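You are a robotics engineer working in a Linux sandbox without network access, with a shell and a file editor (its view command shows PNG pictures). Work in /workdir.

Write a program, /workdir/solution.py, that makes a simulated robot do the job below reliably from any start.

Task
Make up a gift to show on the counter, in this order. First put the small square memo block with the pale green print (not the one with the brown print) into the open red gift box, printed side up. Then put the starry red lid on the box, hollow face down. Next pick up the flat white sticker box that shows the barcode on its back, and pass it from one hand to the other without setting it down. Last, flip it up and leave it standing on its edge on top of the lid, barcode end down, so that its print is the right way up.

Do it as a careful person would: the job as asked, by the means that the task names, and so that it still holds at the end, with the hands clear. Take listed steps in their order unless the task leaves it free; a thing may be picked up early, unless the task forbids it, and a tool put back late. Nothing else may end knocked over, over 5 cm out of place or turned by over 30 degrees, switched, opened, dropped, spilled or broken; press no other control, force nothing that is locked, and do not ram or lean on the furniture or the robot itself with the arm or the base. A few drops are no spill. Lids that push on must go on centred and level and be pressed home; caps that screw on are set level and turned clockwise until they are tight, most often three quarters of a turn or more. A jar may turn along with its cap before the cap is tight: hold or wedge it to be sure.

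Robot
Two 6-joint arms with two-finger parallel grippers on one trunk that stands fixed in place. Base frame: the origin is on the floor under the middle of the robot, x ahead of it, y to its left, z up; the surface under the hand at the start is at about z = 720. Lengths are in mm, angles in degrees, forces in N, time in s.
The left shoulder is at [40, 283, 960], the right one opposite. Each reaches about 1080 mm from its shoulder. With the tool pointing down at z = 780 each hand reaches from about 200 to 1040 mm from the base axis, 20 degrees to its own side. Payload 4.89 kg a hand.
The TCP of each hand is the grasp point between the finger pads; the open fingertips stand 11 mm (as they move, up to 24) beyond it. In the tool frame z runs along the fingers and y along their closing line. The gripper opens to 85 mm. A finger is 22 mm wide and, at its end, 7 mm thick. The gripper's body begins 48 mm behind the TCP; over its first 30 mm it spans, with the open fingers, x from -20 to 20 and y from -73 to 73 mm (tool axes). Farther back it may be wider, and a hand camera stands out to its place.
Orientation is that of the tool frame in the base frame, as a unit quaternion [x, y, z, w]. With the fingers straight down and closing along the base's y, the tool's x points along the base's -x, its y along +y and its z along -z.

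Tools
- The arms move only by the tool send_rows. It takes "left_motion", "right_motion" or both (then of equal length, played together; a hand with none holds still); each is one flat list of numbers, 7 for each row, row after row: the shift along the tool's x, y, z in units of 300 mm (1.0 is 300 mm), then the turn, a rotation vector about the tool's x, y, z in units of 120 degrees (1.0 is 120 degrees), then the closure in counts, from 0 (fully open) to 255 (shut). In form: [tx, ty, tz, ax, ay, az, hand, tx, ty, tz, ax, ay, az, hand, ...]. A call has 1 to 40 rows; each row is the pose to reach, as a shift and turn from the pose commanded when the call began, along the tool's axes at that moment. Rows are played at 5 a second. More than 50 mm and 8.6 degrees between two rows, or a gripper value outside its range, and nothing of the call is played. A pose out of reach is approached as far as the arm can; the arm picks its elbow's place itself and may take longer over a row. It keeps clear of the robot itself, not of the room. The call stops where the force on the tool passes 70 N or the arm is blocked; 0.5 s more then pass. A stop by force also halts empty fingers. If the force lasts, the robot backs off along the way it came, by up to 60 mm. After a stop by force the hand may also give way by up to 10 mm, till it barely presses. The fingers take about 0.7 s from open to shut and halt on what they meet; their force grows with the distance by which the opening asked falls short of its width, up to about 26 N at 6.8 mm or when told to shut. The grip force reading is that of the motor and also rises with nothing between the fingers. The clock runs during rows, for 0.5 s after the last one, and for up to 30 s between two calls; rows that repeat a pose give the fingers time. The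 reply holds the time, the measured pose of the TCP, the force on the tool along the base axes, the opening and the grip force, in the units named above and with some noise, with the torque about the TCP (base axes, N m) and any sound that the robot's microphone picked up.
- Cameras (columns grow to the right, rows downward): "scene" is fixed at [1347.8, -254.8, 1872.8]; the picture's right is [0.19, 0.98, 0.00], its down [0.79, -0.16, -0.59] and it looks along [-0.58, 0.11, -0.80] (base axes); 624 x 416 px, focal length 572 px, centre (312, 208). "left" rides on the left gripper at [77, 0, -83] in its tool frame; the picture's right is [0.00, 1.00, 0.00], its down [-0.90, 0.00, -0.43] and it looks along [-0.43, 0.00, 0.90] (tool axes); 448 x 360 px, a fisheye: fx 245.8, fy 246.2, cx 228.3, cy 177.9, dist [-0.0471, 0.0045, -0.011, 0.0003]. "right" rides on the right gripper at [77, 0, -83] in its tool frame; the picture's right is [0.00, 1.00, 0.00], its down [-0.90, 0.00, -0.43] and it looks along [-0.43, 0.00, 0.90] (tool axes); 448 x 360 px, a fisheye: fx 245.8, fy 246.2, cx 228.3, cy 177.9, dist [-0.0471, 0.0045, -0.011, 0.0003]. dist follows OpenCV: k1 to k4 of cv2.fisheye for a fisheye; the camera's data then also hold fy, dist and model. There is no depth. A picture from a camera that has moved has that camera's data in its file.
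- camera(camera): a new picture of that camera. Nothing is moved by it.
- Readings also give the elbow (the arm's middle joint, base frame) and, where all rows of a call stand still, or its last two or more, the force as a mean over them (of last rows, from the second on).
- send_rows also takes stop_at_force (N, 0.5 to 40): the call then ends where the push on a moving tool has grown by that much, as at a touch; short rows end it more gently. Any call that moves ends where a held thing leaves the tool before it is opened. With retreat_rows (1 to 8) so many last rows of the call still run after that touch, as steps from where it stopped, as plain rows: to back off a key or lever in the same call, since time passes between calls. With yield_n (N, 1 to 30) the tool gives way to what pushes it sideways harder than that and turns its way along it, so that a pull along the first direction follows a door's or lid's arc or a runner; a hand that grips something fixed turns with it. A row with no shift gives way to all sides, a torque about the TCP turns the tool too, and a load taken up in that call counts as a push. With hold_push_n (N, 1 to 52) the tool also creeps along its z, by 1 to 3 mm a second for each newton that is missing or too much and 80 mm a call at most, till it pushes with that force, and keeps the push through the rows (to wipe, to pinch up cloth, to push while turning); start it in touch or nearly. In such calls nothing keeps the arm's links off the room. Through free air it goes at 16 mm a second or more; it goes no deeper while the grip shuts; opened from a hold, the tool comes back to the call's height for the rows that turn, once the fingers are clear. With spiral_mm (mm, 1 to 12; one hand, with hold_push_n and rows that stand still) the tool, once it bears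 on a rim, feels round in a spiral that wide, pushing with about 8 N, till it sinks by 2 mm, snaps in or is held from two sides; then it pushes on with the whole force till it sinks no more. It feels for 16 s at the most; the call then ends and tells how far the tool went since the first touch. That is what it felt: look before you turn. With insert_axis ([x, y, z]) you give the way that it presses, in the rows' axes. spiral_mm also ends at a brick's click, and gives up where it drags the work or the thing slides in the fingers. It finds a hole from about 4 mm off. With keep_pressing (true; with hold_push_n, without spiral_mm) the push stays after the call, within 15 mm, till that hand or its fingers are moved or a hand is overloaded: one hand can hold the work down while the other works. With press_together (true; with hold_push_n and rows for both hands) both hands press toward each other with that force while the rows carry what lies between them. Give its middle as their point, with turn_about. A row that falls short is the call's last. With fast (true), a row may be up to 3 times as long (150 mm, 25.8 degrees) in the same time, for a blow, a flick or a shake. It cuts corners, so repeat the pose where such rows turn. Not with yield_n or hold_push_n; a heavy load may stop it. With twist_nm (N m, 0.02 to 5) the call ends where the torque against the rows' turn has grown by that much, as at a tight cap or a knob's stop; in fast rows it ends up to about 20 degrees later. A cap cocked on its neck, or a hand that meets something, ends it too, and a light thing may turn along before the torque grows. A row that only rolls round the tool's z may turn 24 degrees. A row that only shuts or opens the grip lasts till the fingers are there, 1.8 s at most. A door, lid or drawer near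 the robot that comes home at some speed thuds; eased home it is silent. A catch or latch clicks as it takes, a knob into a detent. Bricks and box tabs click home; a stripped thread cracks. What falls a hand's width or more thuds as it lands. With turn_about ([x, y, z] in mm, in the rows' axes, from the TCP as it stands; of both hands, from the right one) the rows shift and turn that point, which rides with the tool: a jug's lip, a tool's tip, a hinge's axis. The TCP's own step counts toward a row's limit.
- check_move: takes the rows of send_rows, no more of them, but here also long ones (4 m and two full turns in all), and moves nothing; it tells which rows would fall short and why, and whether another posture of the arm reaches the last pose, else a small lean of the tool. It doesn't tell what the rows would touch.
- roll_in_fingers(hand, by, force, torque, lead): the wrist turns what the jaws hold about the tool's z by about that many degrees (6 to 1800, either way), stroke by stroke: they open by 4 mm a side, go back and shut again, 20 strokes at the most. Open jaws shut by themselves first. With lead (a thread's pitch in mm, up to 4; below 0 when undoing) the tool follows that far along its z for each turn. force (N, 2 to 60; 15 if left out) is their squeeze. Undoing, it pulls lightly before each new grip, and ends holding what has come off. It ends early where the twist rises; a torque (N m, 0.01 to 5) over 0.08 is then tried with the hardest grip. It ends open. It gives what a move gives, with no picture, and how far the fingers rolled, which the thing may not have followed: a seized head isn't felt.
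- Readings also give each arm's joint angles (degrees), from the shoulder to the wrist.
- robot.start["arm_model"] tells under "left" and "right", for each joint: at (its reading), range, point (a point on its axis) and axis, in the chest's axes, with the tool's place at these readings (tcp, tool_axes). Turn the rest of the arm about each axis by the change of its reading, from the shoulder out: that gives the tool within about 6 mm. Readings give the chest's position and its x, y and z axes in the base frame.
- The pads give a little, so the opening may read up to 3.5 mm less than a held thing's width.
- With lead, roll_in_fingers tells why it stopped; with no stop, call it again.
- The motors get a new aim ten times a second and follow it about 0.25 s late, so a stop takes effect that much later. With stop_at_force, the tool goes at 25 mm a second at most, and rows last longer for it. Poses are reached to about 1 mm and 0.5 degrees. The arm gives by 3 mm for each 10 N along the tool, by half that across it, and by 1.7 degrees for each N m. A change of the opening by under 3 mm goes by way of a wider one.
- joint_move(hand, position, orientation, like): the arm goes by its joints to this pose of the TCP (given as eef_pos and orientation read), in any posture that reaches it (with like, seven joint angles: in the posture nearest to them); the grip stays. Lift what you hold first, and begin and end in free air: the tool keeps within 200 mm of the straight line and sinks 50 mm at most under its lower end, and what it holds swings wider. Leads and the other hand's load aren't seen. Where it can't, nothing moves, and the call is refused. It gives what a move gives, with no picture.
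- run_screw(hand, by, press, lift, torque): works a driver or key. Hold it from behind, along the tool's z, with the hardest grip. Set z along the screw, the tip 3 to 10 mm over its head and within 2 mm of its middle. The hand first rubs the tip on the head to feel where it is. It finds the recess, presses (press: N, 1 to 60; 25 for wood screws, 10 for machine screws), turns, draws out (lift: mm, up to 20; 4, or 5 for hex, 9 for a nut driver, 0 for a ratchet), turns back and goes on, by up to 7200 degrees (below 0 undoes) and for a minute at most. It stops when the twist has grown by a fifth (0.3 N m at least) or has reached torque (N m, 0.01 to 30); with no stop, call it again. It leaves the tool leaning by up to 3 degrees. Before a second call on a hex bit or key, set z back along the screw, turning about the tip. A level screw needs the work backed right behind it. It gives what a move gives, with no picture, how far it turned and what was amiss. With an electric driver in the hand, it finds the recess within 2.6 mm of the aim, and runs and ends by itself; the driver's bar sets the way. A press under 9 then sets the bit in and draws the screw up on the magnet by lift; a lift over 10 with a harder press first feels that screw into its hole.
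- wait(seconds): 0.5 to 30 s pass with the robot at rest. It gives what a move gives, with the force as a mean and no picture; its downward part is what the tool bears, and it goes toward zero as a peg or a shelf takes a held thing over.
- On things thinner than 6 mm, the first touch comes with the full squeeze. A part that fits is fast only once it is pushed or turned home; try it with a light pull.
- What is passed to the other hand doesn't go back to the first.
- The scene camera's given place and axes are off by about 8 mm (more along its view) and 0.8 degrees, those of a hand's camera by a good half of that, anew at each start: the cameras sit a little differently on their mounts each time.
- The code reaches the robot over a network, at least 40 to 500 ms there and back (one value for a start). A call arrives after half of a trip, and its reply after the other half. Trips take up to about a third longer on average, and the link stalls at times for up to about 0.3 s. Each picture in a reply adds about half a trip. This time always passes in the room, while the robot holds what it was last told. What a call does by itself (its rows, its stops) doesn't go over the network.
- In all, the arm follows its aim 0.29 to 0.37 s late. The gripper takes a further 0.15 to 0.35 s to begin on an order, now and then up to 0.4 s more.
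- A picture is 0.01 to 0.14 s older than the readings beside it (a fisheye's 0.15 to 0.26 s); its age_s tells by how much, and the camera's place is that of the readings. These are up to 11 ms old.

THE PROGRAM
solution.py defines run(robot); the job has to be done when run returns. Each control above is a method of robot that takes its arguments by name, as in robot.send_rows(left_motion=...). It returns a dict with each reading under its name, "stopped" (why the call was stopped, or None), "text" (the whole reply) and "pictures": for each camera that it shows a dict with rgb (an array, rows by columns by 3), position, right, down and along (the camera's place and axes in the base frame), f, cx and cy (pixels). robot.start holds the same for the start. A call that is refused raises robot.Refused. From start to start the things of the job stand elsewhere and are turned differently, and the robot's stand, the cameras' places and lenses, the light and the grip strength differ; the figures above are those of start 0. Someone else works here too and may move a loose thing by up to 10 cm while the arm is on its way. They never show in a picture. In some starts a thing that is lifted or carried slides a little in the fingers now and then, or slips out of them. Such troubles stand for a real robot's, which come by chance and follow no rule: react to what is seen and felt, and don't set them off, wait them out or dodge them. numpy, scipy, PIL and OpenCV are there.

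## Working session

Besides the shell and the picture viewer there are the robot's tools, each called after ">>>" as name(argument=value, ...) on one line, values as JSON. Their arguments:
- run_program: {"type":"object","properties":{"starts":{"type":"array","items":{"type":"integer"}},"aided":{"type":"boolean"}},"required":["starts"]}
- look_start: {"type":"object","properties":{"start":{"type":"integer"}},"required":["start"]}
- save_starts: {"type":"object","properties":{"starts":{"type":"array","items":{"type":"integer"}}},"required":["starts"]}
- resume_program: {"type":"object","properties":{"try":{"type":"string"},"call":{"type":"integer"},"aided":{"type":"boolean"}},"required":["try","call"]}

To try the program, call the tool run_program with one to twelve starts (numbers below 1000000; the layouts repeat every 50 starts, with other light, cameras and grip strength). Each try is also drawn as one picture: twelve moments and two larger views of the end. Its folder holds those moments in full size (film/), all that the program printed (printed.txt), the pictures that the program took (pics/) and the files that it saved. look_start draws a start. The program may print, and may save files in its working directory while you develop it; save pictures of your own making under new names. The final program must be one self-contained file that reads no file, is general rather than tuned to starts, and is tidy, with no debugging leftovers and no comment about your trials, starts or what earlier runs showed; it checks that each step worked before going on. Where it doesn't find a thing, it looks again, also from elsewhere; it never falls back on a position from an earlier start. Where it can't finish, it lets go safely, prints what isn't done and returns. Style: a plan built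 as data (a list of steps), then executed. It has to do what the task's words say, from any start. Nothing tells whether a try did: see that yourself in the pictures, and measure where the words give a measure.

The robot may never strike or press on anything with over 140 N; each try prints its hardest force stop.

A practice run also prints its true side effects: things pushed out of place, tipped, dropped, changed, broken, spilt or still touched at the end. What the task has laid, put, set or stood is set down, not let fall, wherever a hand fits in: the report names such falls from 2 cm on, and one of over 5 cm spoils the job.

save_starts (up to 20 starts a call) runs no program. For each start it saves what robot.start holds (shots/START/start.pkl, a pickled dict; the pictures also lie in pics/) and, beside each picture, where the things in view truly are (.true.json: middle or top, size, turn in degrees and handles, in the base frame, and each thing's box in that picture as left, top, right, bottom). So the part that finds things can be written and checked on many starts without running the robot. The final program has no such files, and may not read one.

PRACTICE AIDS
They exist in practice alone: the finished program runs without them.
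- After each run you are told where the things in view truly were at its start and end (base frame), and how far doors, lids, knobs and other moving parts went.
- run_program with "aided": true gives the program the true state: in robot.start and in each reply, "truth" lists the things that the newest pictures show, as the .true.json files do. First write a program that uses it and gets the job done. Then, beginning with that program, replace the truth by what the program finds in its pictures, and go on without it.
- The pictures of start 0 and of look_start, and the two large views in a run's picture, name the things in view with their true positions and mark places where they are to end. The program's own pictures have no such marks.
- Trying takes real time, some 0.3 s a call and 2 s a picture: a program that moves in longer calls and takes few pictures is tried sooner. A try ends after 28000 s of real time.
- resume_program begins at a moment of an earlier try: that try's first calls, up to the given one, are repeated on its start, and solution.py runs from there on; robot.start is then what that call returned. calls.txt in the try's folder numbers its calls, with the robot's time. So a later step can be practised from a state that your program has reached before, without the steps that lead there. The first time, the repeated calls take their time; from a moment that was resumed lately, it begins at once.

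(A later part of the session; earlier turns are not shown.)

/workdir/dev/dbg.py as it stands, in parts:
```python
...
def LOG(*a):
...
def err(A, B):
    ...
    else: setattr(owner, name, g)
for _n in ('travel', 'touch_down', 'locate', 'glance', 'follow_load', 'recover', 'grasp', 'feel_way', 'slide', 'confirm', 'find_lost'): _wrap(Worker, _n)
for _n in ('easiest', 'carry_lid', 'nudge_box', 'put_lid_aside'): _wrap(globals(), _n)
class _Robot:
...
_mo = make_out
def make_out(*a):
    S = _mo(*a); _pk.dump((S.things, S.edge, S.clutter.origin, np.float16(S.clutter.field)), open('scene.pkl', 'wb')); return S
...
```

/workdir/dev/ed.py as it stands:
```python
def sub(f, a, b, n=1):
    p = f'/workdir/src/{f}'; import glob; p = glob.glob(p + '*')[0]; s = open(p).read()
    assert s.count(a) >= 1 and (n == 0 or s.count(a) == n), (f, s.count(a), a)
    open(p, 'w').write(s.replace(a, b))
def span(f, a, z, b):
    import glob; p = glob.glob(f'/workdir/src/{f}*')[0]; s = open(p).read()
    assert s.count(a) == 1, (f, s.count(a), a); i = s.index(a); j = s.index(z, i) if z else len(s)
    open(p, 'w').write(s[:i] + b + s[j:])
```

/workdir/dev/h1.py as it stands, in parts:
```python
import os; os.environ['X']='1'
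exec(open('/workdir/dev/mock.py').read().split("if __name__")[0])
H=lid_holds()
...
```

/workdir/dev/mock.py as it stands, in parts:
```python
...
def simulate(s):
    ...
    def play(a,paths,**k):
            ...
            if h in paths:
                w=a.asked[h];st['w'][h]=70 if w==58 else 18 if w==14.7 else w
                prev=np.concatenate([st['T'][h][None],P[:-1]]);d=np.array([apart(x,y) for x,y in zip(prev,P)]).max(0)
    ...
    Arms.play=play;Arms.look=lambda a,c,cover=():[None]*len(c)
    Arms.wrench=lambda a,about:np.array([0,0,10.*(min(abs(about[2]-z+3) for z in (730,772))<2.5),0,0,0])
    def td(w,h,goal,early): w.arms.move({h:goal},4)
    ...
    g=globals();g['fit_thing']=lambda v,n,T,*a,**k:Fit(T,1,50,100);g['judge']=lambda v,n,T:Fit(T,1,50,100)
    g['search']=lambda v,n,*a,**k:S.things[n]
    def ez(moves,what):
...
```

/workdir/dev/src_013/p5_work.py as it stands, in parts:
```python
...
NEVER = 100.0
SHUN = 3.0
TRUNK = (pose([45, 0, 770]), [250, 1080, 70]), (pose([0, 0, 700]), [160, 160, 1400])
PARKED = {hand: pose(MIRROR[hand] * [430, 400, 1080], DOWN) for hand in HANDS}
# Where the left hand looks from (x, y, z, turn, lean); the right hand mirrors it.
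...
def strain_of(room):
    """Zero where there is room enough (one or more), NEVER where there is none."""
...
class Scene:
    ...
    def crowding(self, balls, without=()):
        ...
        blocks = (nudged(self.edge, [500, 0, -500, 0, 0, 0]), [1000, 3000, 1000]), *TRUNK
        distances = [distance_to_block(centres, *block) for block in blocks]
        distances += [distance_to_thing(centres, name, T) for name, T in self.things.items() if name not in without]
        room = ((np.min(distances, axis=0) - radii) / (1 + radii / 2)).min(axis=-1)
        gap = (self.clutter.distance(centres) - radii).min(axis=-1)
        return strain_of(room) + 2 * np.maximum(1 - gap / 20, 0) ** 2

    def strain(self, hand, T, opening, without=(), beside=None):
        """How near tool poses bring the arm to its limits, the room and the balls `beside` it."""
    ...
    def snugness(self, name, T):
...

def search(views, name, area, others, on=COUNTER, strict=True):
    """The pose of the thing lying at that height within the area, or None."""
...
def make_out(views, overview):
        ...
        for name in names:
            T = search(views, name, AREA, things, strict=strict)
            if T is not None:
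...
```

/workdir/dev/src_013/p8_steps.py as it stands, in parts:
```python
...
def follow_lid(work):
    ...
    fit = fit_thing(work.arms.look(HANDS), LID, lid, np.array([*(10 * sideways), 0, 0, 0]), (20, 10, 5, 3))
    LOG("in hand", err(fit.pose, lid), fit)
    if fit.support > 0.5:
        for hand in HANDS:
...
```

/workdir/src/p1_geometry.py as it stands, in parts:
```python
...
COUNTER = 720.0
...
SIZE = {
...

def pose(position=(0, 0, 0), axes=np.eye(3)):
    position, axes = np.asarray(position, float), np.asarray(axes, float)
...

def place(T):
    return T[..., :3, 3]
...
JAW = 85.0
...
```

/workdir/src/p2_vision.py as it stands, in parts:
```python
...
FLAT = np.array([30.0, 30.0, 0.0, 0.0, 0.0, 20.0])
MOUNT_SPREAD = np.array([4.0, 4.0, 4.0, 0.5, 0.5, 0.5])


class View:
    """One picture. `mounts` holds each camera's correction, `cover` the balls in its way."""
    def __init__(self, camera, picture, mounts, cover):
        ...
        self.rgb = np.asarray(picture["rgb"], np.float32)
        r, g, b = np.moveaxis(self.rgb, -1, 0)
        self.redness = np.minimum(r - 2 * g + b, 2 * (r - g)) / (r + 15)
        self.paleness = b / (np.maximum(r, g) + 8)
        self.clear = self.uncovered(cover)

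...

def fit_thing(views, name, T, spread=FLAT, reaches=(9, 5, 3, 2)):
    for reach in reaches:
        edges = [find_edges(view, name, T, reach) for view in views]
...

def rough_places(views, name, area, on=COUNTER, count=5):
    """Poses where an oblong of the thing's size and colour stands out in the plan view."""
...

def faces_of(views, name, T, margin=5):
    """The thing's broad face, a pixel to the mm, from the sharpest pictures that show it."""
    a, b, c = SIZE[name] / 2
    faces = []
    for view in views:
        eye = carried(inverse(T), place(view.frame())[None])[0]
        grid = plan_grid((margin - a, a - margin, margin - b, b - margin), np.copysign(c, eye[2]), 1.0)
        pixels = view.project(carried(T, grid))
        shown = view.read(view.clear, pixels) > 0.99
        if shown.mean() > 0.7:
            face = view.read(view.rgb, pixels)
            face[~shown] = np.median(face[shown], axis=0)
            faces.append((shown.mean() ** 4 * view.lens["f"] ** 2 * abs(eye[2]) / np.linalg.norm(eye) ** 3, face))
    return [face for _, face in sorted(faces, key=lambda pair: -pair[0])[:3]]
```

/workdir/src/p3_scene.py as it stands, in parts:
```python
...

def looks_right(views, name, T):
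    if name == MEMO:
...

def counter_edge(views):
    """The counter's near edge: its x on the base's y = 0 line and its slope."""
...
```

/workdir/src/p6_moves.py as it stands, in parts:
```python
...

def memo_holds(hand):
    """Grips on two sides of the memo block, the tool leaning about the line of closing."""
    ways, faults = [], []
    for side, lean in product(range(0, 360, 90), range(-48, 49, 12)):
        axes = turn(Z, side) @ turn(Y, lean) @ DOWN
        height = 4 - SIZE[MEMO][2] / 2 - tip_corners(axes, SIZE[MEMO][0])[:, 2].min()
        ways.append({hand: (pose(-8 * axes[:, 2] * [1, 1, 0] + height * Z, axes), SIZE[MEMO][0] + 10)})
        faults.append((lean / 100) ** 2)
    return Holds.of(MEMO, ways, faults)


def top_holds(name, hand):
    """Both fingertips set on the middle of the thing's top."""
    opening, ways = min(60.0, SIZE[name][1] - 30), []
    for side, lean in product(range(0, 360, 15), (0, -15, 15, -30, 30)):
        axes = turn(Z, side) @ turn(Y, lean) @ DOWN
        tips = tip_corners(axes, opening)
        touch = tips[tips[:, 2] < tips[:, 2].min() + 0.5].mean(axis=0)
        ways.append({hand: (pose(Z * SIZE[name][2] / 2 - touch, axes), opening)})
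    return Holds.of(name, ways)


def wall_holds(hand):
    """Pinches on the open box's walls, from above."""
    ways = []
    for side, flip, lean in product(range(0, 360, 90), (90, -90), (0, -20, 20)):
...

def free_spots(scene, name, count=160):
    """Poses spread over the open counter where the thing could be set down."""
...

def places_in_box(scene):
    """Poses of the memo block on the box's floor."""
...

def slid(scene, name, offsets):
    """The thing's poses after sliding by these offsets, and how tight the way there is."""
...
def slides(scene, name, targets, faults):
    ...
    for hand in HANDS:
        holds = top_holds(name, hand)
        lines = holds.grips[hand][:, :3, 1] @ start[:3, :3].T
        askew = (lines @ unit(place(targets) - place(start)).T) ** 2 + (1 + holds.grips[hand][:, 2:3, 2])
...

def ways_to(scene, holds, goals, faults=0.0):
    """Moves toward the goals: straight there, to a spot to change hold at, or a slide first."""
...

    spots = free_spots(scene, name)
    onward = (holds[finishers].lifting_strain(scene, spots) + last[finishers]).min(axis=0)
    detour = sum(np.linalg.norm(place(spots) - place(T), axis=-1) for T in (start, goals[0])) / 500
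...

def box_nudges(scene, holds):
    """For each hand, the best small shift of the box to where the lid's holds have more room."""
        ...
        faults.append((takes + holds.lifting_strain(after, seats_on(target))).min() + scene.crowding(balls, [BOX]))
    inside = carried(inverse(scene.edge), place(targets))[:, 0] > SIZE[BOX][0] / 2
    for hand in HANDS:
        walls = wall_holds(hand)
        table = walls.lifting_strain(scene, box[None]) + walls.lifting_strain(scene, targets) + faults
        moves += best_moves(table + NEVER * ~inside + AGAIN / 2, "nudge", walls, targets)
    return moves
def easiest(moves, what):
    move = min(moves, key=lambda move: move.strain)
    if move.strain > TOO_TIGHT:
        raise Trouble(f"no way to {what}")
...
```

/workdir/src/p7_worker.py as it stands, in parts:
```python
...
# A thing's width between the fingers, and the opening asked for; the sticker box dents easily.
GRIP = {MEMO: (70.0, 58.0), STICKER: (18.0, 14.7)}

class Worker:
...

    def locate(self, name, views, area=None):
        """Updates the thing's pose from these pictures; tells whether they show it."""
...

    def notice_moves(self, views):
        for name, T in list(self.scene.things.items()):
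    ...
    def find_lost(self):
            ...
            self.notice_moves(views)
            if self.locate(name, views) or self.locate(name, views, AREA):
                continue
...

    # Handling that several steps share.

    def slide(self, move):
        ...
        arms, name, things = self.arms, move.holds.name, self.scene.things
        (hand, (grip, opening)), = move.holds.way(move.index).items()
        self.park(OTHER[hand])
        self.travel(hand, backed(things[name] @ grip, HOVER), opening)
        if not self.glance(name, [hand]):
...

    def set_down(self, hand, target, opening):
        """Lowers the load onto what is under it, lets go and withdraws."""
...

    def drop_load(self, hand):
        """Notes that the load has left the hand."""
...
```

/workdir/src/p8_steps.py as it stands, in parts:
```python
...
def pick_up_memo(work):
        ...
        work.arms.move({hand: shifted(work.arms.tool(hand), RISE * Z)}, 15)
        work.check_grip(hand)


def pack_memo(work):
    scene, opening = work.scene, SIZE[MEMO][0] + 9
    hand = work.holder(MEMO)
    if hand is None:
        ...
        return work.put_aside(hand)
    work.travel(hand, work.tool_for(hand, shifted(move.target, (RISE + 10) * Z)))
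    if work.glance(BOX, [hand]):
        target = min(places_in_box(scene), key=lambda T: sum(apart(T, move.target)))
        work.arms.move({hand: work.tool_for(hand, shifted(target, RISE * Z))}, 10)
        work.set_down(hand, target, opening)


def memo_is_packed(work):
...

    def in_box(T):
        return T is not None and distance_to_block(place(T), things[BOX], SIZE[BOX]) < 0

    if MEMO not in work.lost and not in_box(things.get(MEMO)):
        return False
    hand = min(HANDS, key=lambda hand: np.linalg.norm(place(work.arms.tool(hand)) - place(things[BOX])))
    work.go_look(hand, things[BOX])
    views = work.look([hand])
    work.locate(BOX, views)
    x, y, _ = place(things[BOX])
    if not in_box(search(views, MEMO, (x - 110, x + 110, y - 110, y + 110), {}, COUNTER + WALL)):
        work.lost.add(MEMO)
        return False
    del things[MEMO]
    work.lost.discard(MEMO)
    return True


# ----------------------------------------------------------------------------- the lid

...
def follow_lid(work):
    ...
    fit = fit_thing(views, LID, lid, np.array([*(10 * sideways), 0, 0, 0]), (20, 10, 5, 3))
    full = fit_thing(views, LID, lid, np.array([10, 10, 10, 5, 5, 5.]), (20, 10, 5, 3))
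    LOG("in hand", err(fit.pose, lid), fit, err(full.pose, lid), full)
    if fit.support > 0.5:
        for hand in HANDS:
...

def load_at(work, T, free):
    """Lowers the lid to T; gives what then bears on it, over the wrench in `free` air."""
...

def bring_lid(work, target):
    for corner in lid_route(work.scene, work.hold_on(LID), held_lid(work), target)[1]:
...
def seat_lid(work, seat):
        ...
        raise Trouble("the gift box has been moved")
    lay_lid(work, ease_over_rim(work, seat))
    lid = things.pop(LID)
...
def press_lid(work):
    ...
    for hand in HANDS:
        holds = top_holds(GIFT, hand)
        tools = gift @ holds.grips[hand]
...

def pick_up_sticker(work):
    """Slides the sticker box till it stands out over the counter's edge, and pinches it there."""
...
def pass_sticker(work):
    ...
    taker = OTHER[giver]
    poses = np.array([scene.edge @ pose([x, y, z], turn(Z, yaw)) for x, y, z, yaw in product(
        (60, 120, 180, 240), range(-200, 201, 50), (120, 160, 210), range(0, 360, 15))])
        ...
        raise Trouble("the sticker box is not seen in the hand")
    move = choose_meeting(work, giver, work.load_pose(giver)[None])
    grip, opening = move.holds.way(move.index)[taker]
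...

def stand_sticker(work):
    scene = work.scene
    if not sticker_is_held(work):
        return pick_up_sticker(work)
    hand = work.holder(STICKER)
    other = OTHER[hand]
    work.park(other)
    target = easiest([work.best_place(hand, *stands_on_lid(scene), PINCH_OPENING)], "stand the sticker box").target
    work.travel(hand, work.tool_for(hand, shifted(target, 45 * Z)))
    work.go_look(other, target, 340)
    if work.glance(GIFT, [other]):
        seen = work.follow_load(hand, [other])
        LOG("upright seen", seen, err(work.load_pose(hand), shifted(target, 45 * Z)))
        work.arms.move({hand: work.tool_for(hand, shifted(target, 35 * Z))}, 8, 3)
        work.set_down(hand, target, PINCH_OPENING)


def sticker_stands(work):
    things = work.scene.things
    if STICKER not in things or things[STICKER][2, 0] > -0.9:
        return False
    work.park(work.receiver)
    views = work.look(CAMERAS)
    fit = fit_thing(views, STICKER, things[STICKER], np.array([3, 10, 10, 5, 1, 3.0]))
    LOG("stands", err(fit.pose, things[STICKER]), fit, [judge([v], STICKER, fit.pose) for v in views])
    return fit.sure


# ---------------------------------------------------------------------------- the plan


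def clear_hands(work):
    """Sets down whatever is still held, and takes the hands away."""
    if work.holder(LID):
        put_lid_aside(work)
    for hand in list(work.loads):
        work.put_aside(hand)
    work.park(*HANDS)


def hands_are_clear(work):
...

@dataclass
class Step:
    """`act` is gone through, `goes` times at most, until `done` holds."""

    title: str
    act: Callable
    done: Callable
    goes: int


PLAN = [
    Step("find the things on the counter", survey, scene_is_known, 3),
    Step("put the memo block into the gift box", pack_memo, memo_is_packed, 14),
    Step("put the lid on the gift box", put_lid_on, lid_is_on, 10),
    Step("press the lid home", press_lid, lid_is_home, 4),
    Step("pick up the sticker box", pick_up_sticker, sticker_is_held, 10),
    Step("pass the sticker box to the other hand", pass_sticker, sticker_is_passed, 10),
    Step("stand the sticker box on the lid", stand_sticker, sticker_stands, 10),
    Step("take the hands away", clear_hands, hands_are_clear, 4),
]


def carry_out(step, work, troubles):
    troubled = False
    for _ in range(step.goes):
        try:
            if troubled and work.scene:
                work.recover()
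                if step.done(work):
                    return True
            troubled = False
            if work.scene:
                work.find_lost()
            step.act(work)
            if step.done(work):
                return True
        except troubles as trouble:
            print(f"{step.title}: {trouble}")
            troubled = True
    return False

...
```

View /workdir/dev/v.png

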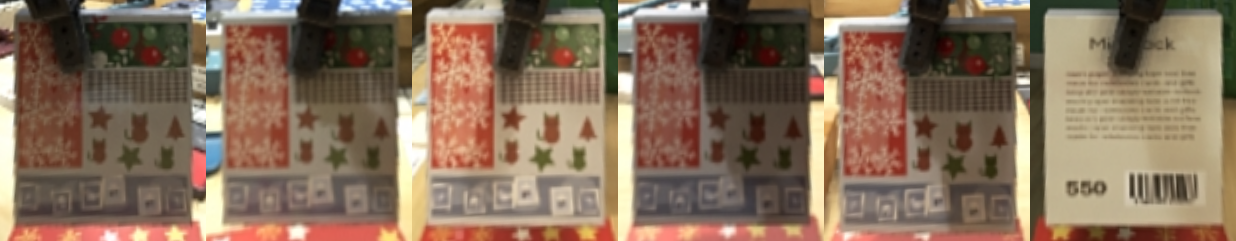

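```bash
cd /workdir; export OMP_NUM_THREADS=1 OPENBLAS_NUM_THREADS=1; cp -r src dev/src_015; cat > /tmp/e3.py <<'E'
exec(open('/workdir/dev/ed.py').read())
# geometry
sub('p1','''def place(T):''','''def lies_on_counter(name, T):
    return abs(T[2, 2]) > 0.999 and place(T)[2] < COUNTER + SIZE[name][2] / 2 + 5


def place(T):''')
sub('p1','''def pose(position=''','''UPRIGHT, OVERTURNED = np.eye(3), turn(X, 180)
ON_EDGE = [turn(axis, degrees) for degrees in (90, -90) for axis in (X, Y)]
RESTS = [UPRIGHT, OVERTURNED, *ON_EDGE]


def pose(position=''')
# vision
sub('p2','''MOUNT_SPREAD =''','''LOOSE = np.array([20.0, 20.0, 20.0, 12.0, 12.0, 12.0])
MOUNT_SPREAD =''')
sub('p2','''def fit_thing(views, name, T, spread=FLAT, reaches=(9, 5, 3, 2)):
''','''def freedom(T):
    """How a thing at rest may be off its pose: along level ground, or any way if it leans."""
    up = np.abs(T[2, :3])
    return np.concatenate([30.0 * (up < 0.5), 20.0 * (up > 0.5)]) if up.max() > 0.9999 else LOOSE


def fit_thing(views, name, T, spread, reaches=(9, 5, 3, 2)):
''')
span('p2','def rough_places(','def faces_of(','''@dataclass
class Bed:
    """Where a thing may rest: an area of a plane, and the thing's axes in that plane's frame."""

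    ground: np.ndarray
    area: tuple
    rest: np.ndarray


OPEN_COUNTER = Bed(pose(COUNTER * Z), AREA, UPRIGHT)


def bed_under(name, T, reach=250.0):
    rest = max(RESTS, key=lambda rest: rest[2] @ T[2, :3])
    ground = backed(T @ pose(axes=rest.T), np.abs(rest[2]) @ SIZE[name] / 2)
    return Bed(ground, (-reach, reach, -reach, reach), rest)


def beds_after_fall(name, others):
    """Every way in which a thing may have landed: on the counter, on another thing or against it."""
    near = (-170.0, 170.0, -170.0, 170.0)
    beds = [replace(OPEN_COUNTER, rest=rest) for rest in RESTS[:4]]
    for other, T in others.items():
        height = place(T)[2] + SIZE[other][2] / 2 - COUNTER
        top = pose([*place(T)[:2], COUNTER + height], turn(Z, heading(T)))
        beds += [Bed(top, near, rest) for rest in RESTS[:4]]
        for side, slope, rest in product(range(0, 360, 90), (15, 27, 40, 55, 72), RESTS[:2]):
            if 0.4 < height / np.sin(np.radians(slope)) / SIZE[name][0] < 1.15:
                out = turn(Z, side) @ X
                beds.append(Bed(top @ pose(out * SIZE[other] / 2, turn(Z, side) @ turn(Y, slope)), near, rest))
    return beds


def rough_places(views, name, bed, count=5):
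    """Scores and poses where an oblong of the thing's size and colour stands out on the bed."""
    size = np.abs(bed.rest) @ SIZE[name]
    grid = plan_grid(bed.area, size[2])
    plan, seen = plan_view(views, carried(bed.ground, grid), lambda view: (
        np.clip((view.redness - 0.02) * 7, 0, 1) if name in RED
        else np.clip((view.paleness - 0.6) * 3, 0, 1) * np.clip(view.rgb[..., 2] / 100 - 0.3, 0, 1)))

    def mean(kernel):
        shown, total = (cv2.filter2D(m, -1, kernel, borderType=cv2.BORDER_CONSTANT) for m in (seen, plan * seen))
        return total / np.maximum(shown, 0.6 * kernel.sum() + 0.01)

    yaws = np.arange(0, 90 if size[0] == size[1] else 180, 5)
    scores = np.stack([mean(oblong(size, yaw, -1) - oblong(size, yaw, -17))
                       - mean(oblong(size, yaw, 12) - oblong(size, yaw, 2))
                       + 0.3 * mean(oblong(size, yaw, -17)) for yaw in yaws])
    best, found = scores.max(axis=0), []
    while len(found) < count and best.max() > 0.2:
        i, j = np.unravel_index(best.argmax(), best.shape)
        axes = turn(Z, yaws[scores[:, i, j].argmax()]) @ bed.rest
        found.append((best[i, j], bed.ground @ pose(grid[i, j] * [1, 1, 0.5], axes)))
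        best[np.linalg.norm(grid - grid[i, j], axis=-1) < 0.7 * SIZE[name][1]] = 0
    return found


''')
span('p2','def faces_of(','        pixels = view.project(carried(T, grid))','''def faces_of(views, name, T, margin=5):
    """The face on T's z axis, a pixel to the mm, from the sharpest pictures that show it."""
    a, b, c = SIZE[name] / 2
    grid, faces = plan_grid((margin - a, a - margin, margin - b, b - margin), c, 1.0), []
    for view in views:
        eye = carried(inverse(T), place(view.frame())[None])[0]
''')
sub('p2','if shown.mean() > 0.7:','if shown.mean() > 0.7 and unit(eye)[2] > 0.25:')
sub('p2','* abs(eye[2]) /','* eye[2] /')
sub('p2','''        r, g, b = np.moveaxis(self.rgb, -1, 0)
        self.redness = np.minimum(r - 2 * g + b, 2 * (r - g)) / (r + 15)
        self.paleness = b / (np.maximum(r, g) + 8)
''','''        self.redness, self.paleness = redness(self.rgb), paleness(self.rgb)
''')
sub('p2','''class View:''','''def redness(rgb):
    r, g, b = np.moveaxis(rgb, -1, 0)
    return np.minimum(r - 2 * g + b, 2 * (r - g)) / (r + 15)


def paleness(rgb):
    return rgb[..., 2] / (rgb[..., :2].max(axis=-1) + 8)


class View:''')
span('p3','def looks_right(','def counter_edge(','''def blue_band_ahead(views, T):
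    """As barcode_ahead for the sticker box's front, whose blue band lies at that end; else zero."""
    fronts = [face for face in faces_of(views, STICKER, T) if 0.1 < (redness(face) > 0.15).mean() < 0.5]
    return sum(paleness(face[-28:]).mean() - paleness(face[:28]).mean() for face in fronts) / max(len(fronts), 1)


def as_printed(views, name, T):
    """T turned to agree with the thing's print, or None if the print is not that thing's."""
    if name in RED:
        return T if name == BOX or starriness(views, name, T) > 0.07 else None
    sides = sorted([T, T @ pose(axes=OVERTURNED)], key=lambda side: -side[2, 2])
    for side, behind in (sides, sides[::-1]):
        if name == MEMO:
            darkness, brownness = darkest_ink(views, side)
            if darkness > 0.03:
                return side if brownness < 0.07 else None
            continue
        for facing, ahead in ((behind, blue_band_ahead(views, side)), (side, barcode_ahead(views, side))):
            if abs(ahead) > 0.15:
                return facing @ pose(axes=turn(Z, 180 * (ahead < 0)))
    blank = name == MEMO and T[2, 2] < 0.7 and [side for side in sides[::-1] if not faces_of(views, MEMO, side)]
    return blank[0] if blank else None


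''')
span('p5','def search(','def make_out(','''def search(views, name, beds, others, strict=True):
    """The thing's pose on one of the beds, or None."""
    def taken(T):
        return any(other != name and {name, other} <= {*RED} and apart(T, at)[0] < 50 for other, at in others.items())

    guesses = sorted((guess for bed in beds for guess in rough_places(views, name, bed)), key=lambda pair: -pair[0])
    fits = [fit_thing(views, name, T, freedom(T)) for _, T in guesses[:5 + len(beds) // 2] if not taken(T)]
    fits = sorted((fit for fit in fits if fit.sure or not strict), key=lambda fit: -fit.support)
    return next((T for T in (as_printed(views, name, fit.pose) for fit in fits) if T is not None), None)


''')
sub('p5','search(views, name, AREA, things, strict=strict)','search(views, name, [OPEN_COUNTER], things, strict)')
span('p5','''        distances = [distance_to_block(centres, *block) for block in blocks]''','''        return strain_of(room) + 2''','''        distances = [distance_to_block(centres, *block) for block in blocks]
        wobble = ARM_WOBBLE * (radii > 30)
        distances += [distance_to_thing(centres, name, T) - wobble
                      for name, T in self.things.items() if name not in without]
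        room = ((np.min(distances, axis=0) - radii) / (1 + radii / 2)).min(axis=-1)
        gap = (self.clutter.distance(centres) - radii - wobble / 2).min(axis=-1)
''')
sub('p5','SHUN = 3.0\n','SHUN = 3.0\nARM_WOBBLE = 14.0\n')
# holds and moves
span('p6','def memo_holds(hand):','def wall_holds(','''def memo_holds(hand):
    """Grips on two sides of the memo block, the tool leaning about the line of closing."""
    ways, faults = [], []
    for side, lean in product(range(0, 360, 90), range(-180, 180, 12)):
        axes = turn(Z, side) @ turn(Y, lean) @ DOWN
        inward = np.sign(axes[2, 2])
        depth = SIZE[MEMO][2] / 2 - 4 - (inward * tip_corners(axes, SIZE[MEMO][0])[:, 2]).max()
        ways.append({hand: (pose(-8 * axes[:, 2] * [1, 1, 0] + inward * depth * Z, axes), SIZE[MEMO][0] + 10)})
        faults.append((wrapped(lean, 180) / 100) ** 2)
    return Holds.of(MEMO, ways, faults)


def top_holds(name, T, hand):
    """Both fingertips set on the middle of the upper face of a thing at T."""
    opening, ways = min(60.0, SIZE[name][1] - 30), []
    face = pose(axes=UPRIGHT if T[2, 2] > 0 else OVERTURNED)
    for side, lean in product(range(0, 360, 15), (0, -15, 15, -30, 30)):
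        axes = turn(Z, side) @ turn(Y, lean) @ DOWN
        tips = tip_corners(axes, opening)
        touch = tips[tips[:, 2] < tips[:, 2].min() + 0.5].mean(axis=0)
        ways.append({hand: (face @ pose(Z * SIZE[name][2] / 2 - touch, axes), opening)})
    return Holds.of(name, ways)


''')
span('p6','def free_spots(','def places_in_box(','''def free_spots(scene, name, rests=(UPRIGHT,)):
    """Poses spread over the open counter where the thing could be set down."""
    count = 120 + 40 * len(rests)
    shares = np.outer(np.arange(1, 6 * count), [0.8191725, 0.6710436, 0.5497005]) % 1
    rests = np.resize(rests, (len(shares), 3, 3))
    positions = shares * [260, 700, 0] + [SIZE[name][0] * 0.6 + 15, -420, 0] + np.outer(
        np.abs(rests[:, 2]) @ SIZE[name] / 2, Z)
    spots = scene.edge @ pose(positions, turn(Z, 360 * shares[:, 2]) @ rests)
    padded = moved_balls(shifted(spots, 25 * Z), thing_balls(name) + [0, 0, 0, 8])
    return spots[scene.crowding(padded, [name]) < 0.3][:count]


def spots_at_edge(scene):
    """Poses of the sticker box in which it stands out over the counter's edge."""
    return np.array([scene.edge @ pose([OVER_EDGE, aside, SIZE[STICKER][2] / 2], turn(Z, yaw) @ rest)
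                     for aside, yaw, rest in product(range(-400, 401, 50), range(0, 360, 30), RESTS[:2])])


''')
sub('p6','''def slid(scene, name, offsets):''','''def well_inside(scene, name, poses):
    return carried(inverse(scene.edge), place(poses))[:, 0] > SIZE[name][0] / 2


def ring(radii):
    return np.array([turn(Z, angle) @ X * radius for radius, angle in product(radii, range(0, 360, 30))])


def slid(scene, name, offsets):''')
span('p6','''        holds = top_holds(name, hand)
        lines''','''def ways_to(''','''        holds = top_holds(name, start, hand)
        tools = start @ holds.grips[hand]
        askew = (tools[:, :3, 1] @ unit(place(targets) - place(start)).T) ** 2 + (1 + tools[:, 2:3, 2])
        table = holds.lifting_strain(scene, start[None]) + holds.lifting_strain(scene, targets) + 2 * askew + faults
        moves += best_moves(table, "slide", holds, targets)
    return moves


def slides_off(scene, name):
    """Ways to draw a thing that leans or lies on another onto the open counter."""
    T, offsets = scene.things[name], ring((80, 120, 160))
    if abs(T[2, 2]) < 0.25:
        return []
    flat = shifted(lying(name, *place(T)[:2], heading(T)), offsets)
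    uphill = -np.sign(T[2, 2]) * unit(offsets) @ T[:3, 2]
    faults = scene.snugness(name, flat) + NEVER * ~well_inside(scene, name, flat) + 4 * (1 + uphill)
    return slides(scene, name, shifted(T, offsets), faults + np.linalg.norm(offsets, axis=1) / 150 + AGAIN)


''')
span('p6','''    spots = free_spots(scene, name)
    onward''','def box_nudges(','''    spots = free_spots(scene, name, RESTS if name == MEMO and start[2, 2] < 0.9 else [UPRIGHT])
    onward = (holds[finishers].lifting_strain(scene, spots) + last[finishers]).min(axis=0)
    onward = np.minimum(onward, last.min() + AGAIN * (5 - spots[:, 2, 2]))
    detour = sum(np.linalg.norm(place(spots) - place(T), axis=-1) for T in (start, goals[0])) / 500
    table = firsts[takers] + holds[takers].lifting_strain(scene, spots) + onward + detour + AGAIN
    moves += best_moves(table, "shift", holds[takers], spots, 12)
    if not lies_on_counter(name, start):
        return moves + [replace(move, strain=move.strain + 4 * AGAIN) for move in slides_off(scene, name)]

    offsets = ring((40, 80, 130))
    targets, tight = slid(scene, name, offsets)
    onward = (holds.lifting_strain(scene, targets) + np.minimum(last, last.min() + AGAIN + 1)).min(axis=0)
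    faults = onward + tight + NEVER * ~well_inside(scene, name, targets) + np.linalg.norm(offsets, axis=1) / 300
    return moves + slides(scene, name, targets, faults + AGAIN + 2 * AGAIN * (start[2, 2] < 0))


''')
sub('p6','''    inside = carried(inverse(scene.edge), place(targets))[:, 0] > SIZE[BOX][0] / 2
    for hand''','''    faults += NEVER * ~well_inside(scene, BOX, targets) + AGAIN / 2
    for hand''')
sub('p6','best_moves(table + NEVER * ~inside + AGAIN / 2, "nudge"','best_moves(table, "nudge"')
sub('p6','    faults += NEVER * ~well_inside(scene, BOX','    faults = faults + NEVER * ~well_inside(scene, BOX')
sub('p6','''    move = min(moves, key=lambda move: move.strain)
    if move.strain > TOO_TIGHT:''','''    move = min(moves, key=lambda move: move.strain, default=None)
    if move is None or move.strain > TOO_TIGHT:''')
# worker
sub('p7','(18.0, 14.7)','(18.0, 14.4)')
span('p7','    def locate(self','    def notice_moves(','''    def locate(self, name, views, anywhere=False):
        """Updates the thing's pose from these pictures; tells whether they show it."""
        things = self.scene.things
        others = {other: T for other, T in things.items() if other != name and other not in self.lost}
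        if anywhere:
            T = search(views, name, beds_after_fall(name, others), others)
        elif name not in self.lost and (fit := fit_thing(views, name, things[name], freedom(things[name]))).sure:
            T = fit.pose
        else:
            T = search(views, name, [bed_under(name, things[name])], others)
        if T is None:
            return False
        things[name] = T
        self.lost.discard(name)
        return True

''')
span('p7','''            if self.locate(name, views) or self.locate(name, views, AREA):''','''    # Handling that several''','''            if self.locate(name, views):
                continue
            if not self.loads:
                views += self.survey_views()[0]
            if not self.locate(name, views, anywhere=True):
                raise Trouble(f"the {name} is not found")

    def follow_sticker(self, hand):
        """Measures, with the free hand's camera, how the sticker box has slid between the fingers."""
        pinch = pose(place(inverse(self.loads[hand][1])))
        views = self.arms.look([OTHER[hand], "scene"])
        guesses = self.load_pose(hand) @ pinch @ pose(axes=turn(Z, np.arange(-24, 25, 12))) @ inverse(pinch)
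        fit = max((fit_thing(views, STICKER, T, FLAT * 0.4, (12, 6, 3, 2)) for T in guesses),
                  key=lambda fit: fit.support)
        LOG("follow", err(fit.pose, self.load_pose(hand)), fit)
        if not fit.sure and not judge(views[:1], STICKER, fit.pose).sure:
            raise Trouble("the sticker box is not seen in the hand")
        self.take(hand, STICKER, fit.pose)

''')
span('p7','''    def set_down(self''','''    def drop_load(''','''    def let_go(self, hand, opening):
        self.check_grip(hand)
        self.leave(hand)
        self.arms.grip(hand, opening)
        self.withdraw(hand, 95)

    def put_down(self, hand, target):
        """Carries the load to a place on the counter and leaves it there."""
        self.travel(hand, self.tool_for(hand, shifted(target, 50 * Z)))
        self.touch_down(hand, self.tool_for(hand, target), 20)
        name = self.loads[hand][0]
        self.let_go(hand, JAW if name == MEMO else PINCH_OPENING)
        self.scene.things[name] = target

    def put_aside(self, hand):
        """Sets the load down on the open counter."""
        name = self.loads[hand][0]
        spots, opening = (free_spots(self.scene, name, RESTS), JAW) if name == MEMO else (
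            spots_at_edge(self.scene), PINCH_OPENING)
        faults = np.linalg.norm(place(spots) - place(self.load_pose(hand)), axis=-1) / 500 + 1 - spots[:, 2, 2]
        self.put_down(hand, easiest([self.best_place(hand, spots, faults, opening)], f"set the {name} down").target)

''')
# steps
sub('p8','''        work.check_grip(hand)


def pack_memo''','''        work.check_grip(hand)
        if move.kind == "shift":
            work.put_down(hand, move.target)


def pack_memo''')
sub('p8','''    work.travel(hand, work.tool_for(hand, shifted(move.target, (RISE + 10) * Z)))
''','''    work.travel(hand, work.tool_for(hand, shifted(move.target, (RISE + 10) * Z)))
''')
sub('p8','''        work.set_down(hand, target, opening)
''','''        work.touch_down(hand, work.tool_for(hand, target), 20)
        work.let_go(hand, opening)
''')
span('p8','''    def in_box(T):''','''# ----------------------------------------------------------------------------- the lid''','''    def in_box(T):
        return T is not None and T[2, 2] > 0.9 and distance_to_block(place(T), things[BOX], SIZE[BOX]) < -5

    if not in_box(things.get(MEMO)):
        return False
    hand = min(HANDS, key=lambda hand: np.linalg.norm(place(work.arms.tool(hand)) - place(things[BOX])))
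    work.go_look(hand, things[BOX])
    views = work.look([hand])
    work.locate(BOX, views)
    if not in_box(search(views, MEMO, [bed_under(MEMO, places_in_box(work.scene)[0], 110)], {})):
        work.miss(MEMO)
    del things[MEMO]
    return True


''')
span('p8','''    full = fit_thing(''','''    if fit.support > 0.5''','''    LOG("in hand", err(fit.pose, lid), fit)
''')
span('p8','def load_at(','def bring_lid(','''def lower_lid(work, target, top):
    """Lowers the lid from `top` over the target till it bears; gives that height and the wrench."""
    carry_lid(work, shifted(target, top * Z), 2)
    free = work.arms.wrench(place(target))
    for height in np.arange(top - 3.5, -10, -3.5):
        carry_lid(work, shifted(target, height * Z), 2)
        load = work.arms.wrench(place(target)) - free
        if load[2] > BEARING:
            LOG("lay", height, load.round(1), err(held_lid(work), target))
            return height, load
    raise Trouble("nothing bears the lid")


def release_lid(work, at):
    work.loads.clear()
    work.scene.things[LID] = at
    spread_hands(work, at, LID_GAP + 3)
    work.arms.move_off({hand: shifted(work.arms.tool(hand), RISE * Z) for hand in HANDS}, 15)


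def lay_lid(work, target):
    lower_lid(work, target, 12)
    release_lid(work, target)


def ease_over_rim(work, seat):
    """Lowers the lid onto the box, edging toward the side where it bears on the rim."""
    for _ in range(7):
        height, load = lower_lid(work, seat, SIZE[LID][2] + 4)
        if height < 7:
            return seat
        carry_lid(work, shifted(seat, (SIZE[LID][2] + 4) * Z), 2)
        seat = shifted(seat, 1.7 * unit(np.array([-load[4], load[3], 0])))
    raise Trouble("the lid does not go over the rim")


''')
sub('p8','lay_lid(work, ease_over_rim(work, seat))','release_lid(work, ease_over_rim(work, seat))')
sub('p8','top_holds(GIFT, hand)','top_holds(GIFT, gift, hand)')
span('p8','def pick_up_sticker(work):','''    (hand, (grip, opening)), = move.holds.way(move.index).items()
    work.park(OTHER[hand])
    work.travel(hand, backed(sticker''','''def ways_to_pinch(scene, receiver):
    """Pinches on the sticker box where it is, and slides that bring it to where it can be pinched."""
    sticker = scene.things[STICKER]
    inside = carried(inverse(scene.edge), place(sticker)[None])[0, 0]
    offsets = np.array([scene.edge[:3, :3] @ [OVER_EDGE - inside, aside, 0] for aside in range(-400, 401, 40)])
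    targets, tight = slid(scene, STICKER, offsets)
    moves, onward = [], []
    for hand in HANDS:
        holds = sticker_holds(hand)
        faults = standing_faults(scene, holds) if hand == receiver else (
            giving_faults(hand, holds) + 4 * AGAIN * (receiver is not None))
        moves += best_moves(pinch_strain(scene, holds, sticker[None]) + faults[:, None], "pinch", holds, sticker[None])
        onward.append((pinch_strain(scene, holds, targets) + faults[:, None]).min(axis=0))
    if not lies_on_counter(STICKER, sticker):
        return moves + slides_off(scene, STICKER)
    faults = np.min(onward, axis=0) + tight + np.linalg.norm(offsets, axis=1) / 150 + AGAIN
    return moves * int(inside < OVER_EDGE + 10) + slides(scene, STICKER, targets, faults)


def pick_up_sticker(work):
    """Slides the sticker box till it stands out over the counter's edge, and pinches it there."""
    scene, arms = work.scene, work.arms
    sticker = scene.things[STICKER]
    move = easiest(ways_to_pinch(scene, work.receiver), "take the sticker box")
    if move.kind == "slide":
        return work.slide(move)
''')
span('p8','''    poses = np.array([scene.edge @ pose([x, y, z], turn(Z, yaw))''','''    move = choose_meeting(work, giver, work.load_pose''','''    rest = UPRIGHT if work.load_pose(giver)[2, 2] > 0 else OVERTURNED
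    poses = np.array([scene.edge @ pose([x, y, z], turn(Z, yaw) @ rest) for x, y, z, yaw in product(
        (60, 120, 180, 240), range(-200, 201, 50), (120, 160, 210, 240), range(0, 360, 15))])
    work.park(taker)
    work.travel(giver, work.tool_for(giver, choose_meeting(work, giver, poses).target))
    work.go_look(taker, work.load_pose(giver), 330)
    work.follow_sticker(giver)
''')
span('p8','def stand_sticker(work):','# ---------------------------------------------------------------------------- the plan','''def stand_sticker(work):
    scene, hand = work.scene, work.receiver
    if work.holder(STICKER) != hand:
        return pass_sticker(work)
    other = OTHER[hand]
    work.park(other)
    move = work.best_place(hand, *stands_on_lid(scene), PINCH_OPENING)
    if move.strain > TOO_TIGHT:
        return work.put_aside(hand)
    work.travel(hand, work.tool_for(hand, shifted(move.target, 45 * Z)))
    work.go_look(other, move.target, 340)
    if work.glance(GIFT, [other]):
        target = min(stands_on_lid(scene)[0], key=lambda T: apart(T, move.target)[1])
        work.follow_sticker(hand)
        work.arms.move({hand: work.tool_for(hand, shifted(target, 35 * Z))}, 8, 3)
        work.touch_down(hand, work.tool_for(hand, target), 20)
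        work.confirm(GIFT, [other])
        work.let_go(hand, PINCH_OPENING)
        scene.things[STICKER] = target


def sticker_stands(work):
    """Whether the sticker box is seen to stand on the lid with its barcode end down."""
    things = work.scene.things

    def in_place(T):
        return T is not None and T[2, 0] < -0.99 and apart(T, stands_on_lid(work.scene)[0][0])[0] < 20

    if not in_place(things.get(STICKER)):
        return False
    work.park(work.receiver)
    work.go_look(OTHER[work.receiver], things[STICKER], 340)
    views = work.look(CAMERAS)
    fit = fit_thing(views, STICKER, things[STICKER], freedom(things[STICKER]))
    LOG("stands", err(fit.pose, things[STICKER]), fit, err(as_printed(views, STICKER, fit.pose), fit.pose) if as_printed(views, STICKER, fit.pose) is not None else None)
    if not (fit.sure and in_place(as_printed(views, STICKER, fit.pose))):
        work.miss(STICKER)
    return True


''')
span('p8','''            if troubled and work.scene:
                work.recover()''','''            step.act(work)''','''            if work.scene:
                if troubled:
                    work.recover()
                work.find_lost()
                if troubled and step.done(work):
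                    return True
            troubled = False
''')
E
python /tmp/e3.py
python - <<'E'
import re
p='/workdir/dev/mock.py';s=open(p).read()
s=s.replace("18 if w==14.7","18 if w==14.4").replace("g['search']=lambda v,n,*a,**k:S.things[n]","g['search']=lambda v,n,*a,**k:S.things[n];g['as_printed']=lambda v,n,T:T;Worker.follow_sticker=lambda w,h:None")
s=s.replace("10.*(min(abs(about[2]-z+3) for z in (730,772))<2.5)","10.*(place(held_lid(W))[2]<about[2]-1)")
open(p,'w').write(s)
p='/workdir/dev/dbg.py';s=open(p).read()
s=s.replace("'follow_load'","'follow_sticker'").replace("for _n in ('easiest', 'carry_lid',","for _n in ('easiest',")
open(p,'w').write(s)
E
(python dev/mock.py 0 2 7 13 > /tmp/m1.txt 2>&1 &) ; python dev/mock.py 15 19 20 10; sleep 10; cat /tmp/m1.txt
```

```text
15 OK t280 cpu79 clut-4 cnt21 arm2.1 jnt6 mem-putl:0.8 gif-nudgel:2.7 lid-putN:1.3 clo-pressl:0.1 sti-slidel:4.4 sti-pinchl:0.3 sti-pass:1.7 sti-pass:1.7
19 OK t279 cpu83 clut-4 cnt21 arm2.1 jnt3 mem-putr:0.9 gif-nudgel:2.4 lid-putN:1.3 clo-pressr:0.2 sti-slidel:4.9 sti-pinchl:0.7 sti-pass:1.7 sti-pass:1.7
20 OK t262 cpu73 clut30 cnt2 arm1.6 jnt0 mem-putr:0.8 gif-nudgel:2.7 lid-putN:1.5 clo-pressl:0.2 sti-slidel:4.6 sti-pinchr:0.9 sti-pass:1.3 sti-pass:1.3
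10 OK t369 cpu103 clut-4 cnt17 arm0.8 jnt9 mem-putl:0.8 lid-slider:8.8 gif-nudgel:6.4 lid-shiftN:5.8 lid-putN:1.1 clo-pressl:0.2 sti-slidel:4.3 sti-pinchr:0.1 sti-pass:1.1 sti-pass:1.1
0 OK t224 cpu55 clut31 cnt1 arm1.1 jnt0 mem-putl:0.6 lid-putN:1.1 clo-pressr:0.1 sti-slidel:4.7 sti-pinchr:1.0 sti-pass:1.2 sti-pass:1.2
put the lid on the gift box: no way to bring the lid to the box
put the lid on the gift box: no way to bring the lid to the box
put the lid on the gift box: no way to bring the lid to the box
put the lid on the gift box: no way to bring the lid to the box
put the lid on the gift box: no way to bring the lid to the box
put the lid on the gift box: no way to bring the lid to the box
put the lid on the gift box: no way to bring the lid to the box
put the lid on the gift box: no way to bring the lid to the box
2 FAIL t250 cpu128 clut118 cnt85 arm7.1 jnt14 mem-putl:0.6 gif-nudgel:5.9 lid-slidel:4.5
7 OK t233 cpu50 clut31 cnt32 arm0.8 jnt1 mem-putl:0.6 lid-putN:1.1 clo-pressr:0.1 sti-slidel:4.7 sti-pinchr:1.0 sti-pass:1.3 sti-pass:1.3
13 OK t363 cpu109 clut-4 cnt16 arm0.8 jnt6 mem-putr:1.0 lid-shiftN:7.9 gif-nudgel:3.2 lid-slidel:4.0 lid-putN:1.1 clo-pressr:0.1 sti-slidel:5.0 sti-pinchr:0.8 sti-pass:1.1 sti-pass:1.1
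```

```bash
cd /workdir; ls; wc -l src/*.py dev/dbg.py dev/mock.py; cat dev/build.sh
```

```text
dev
pics
runs
shots
solution.py
src
start0
  258 src/p1_geometry.py
  325 src/p2_vision.py
  142 src/p3_scene.py
   95 src/p4_arms.py
   99 src/p5_work.py
  284 src/p6_moves.py
  330 src/p7_worker.py
  531 src/p8_steps.py
   66 dev/dbg.py
   71 dev/mock.py
 2201 total
#!/bin/bash
# usage: build.sh [extra files]
cd /workdir; cat src/p*.py "$@" > solution.py; python -c "import ast;ast.parse(open('solution.py').read())"; wc -l solution.py
```

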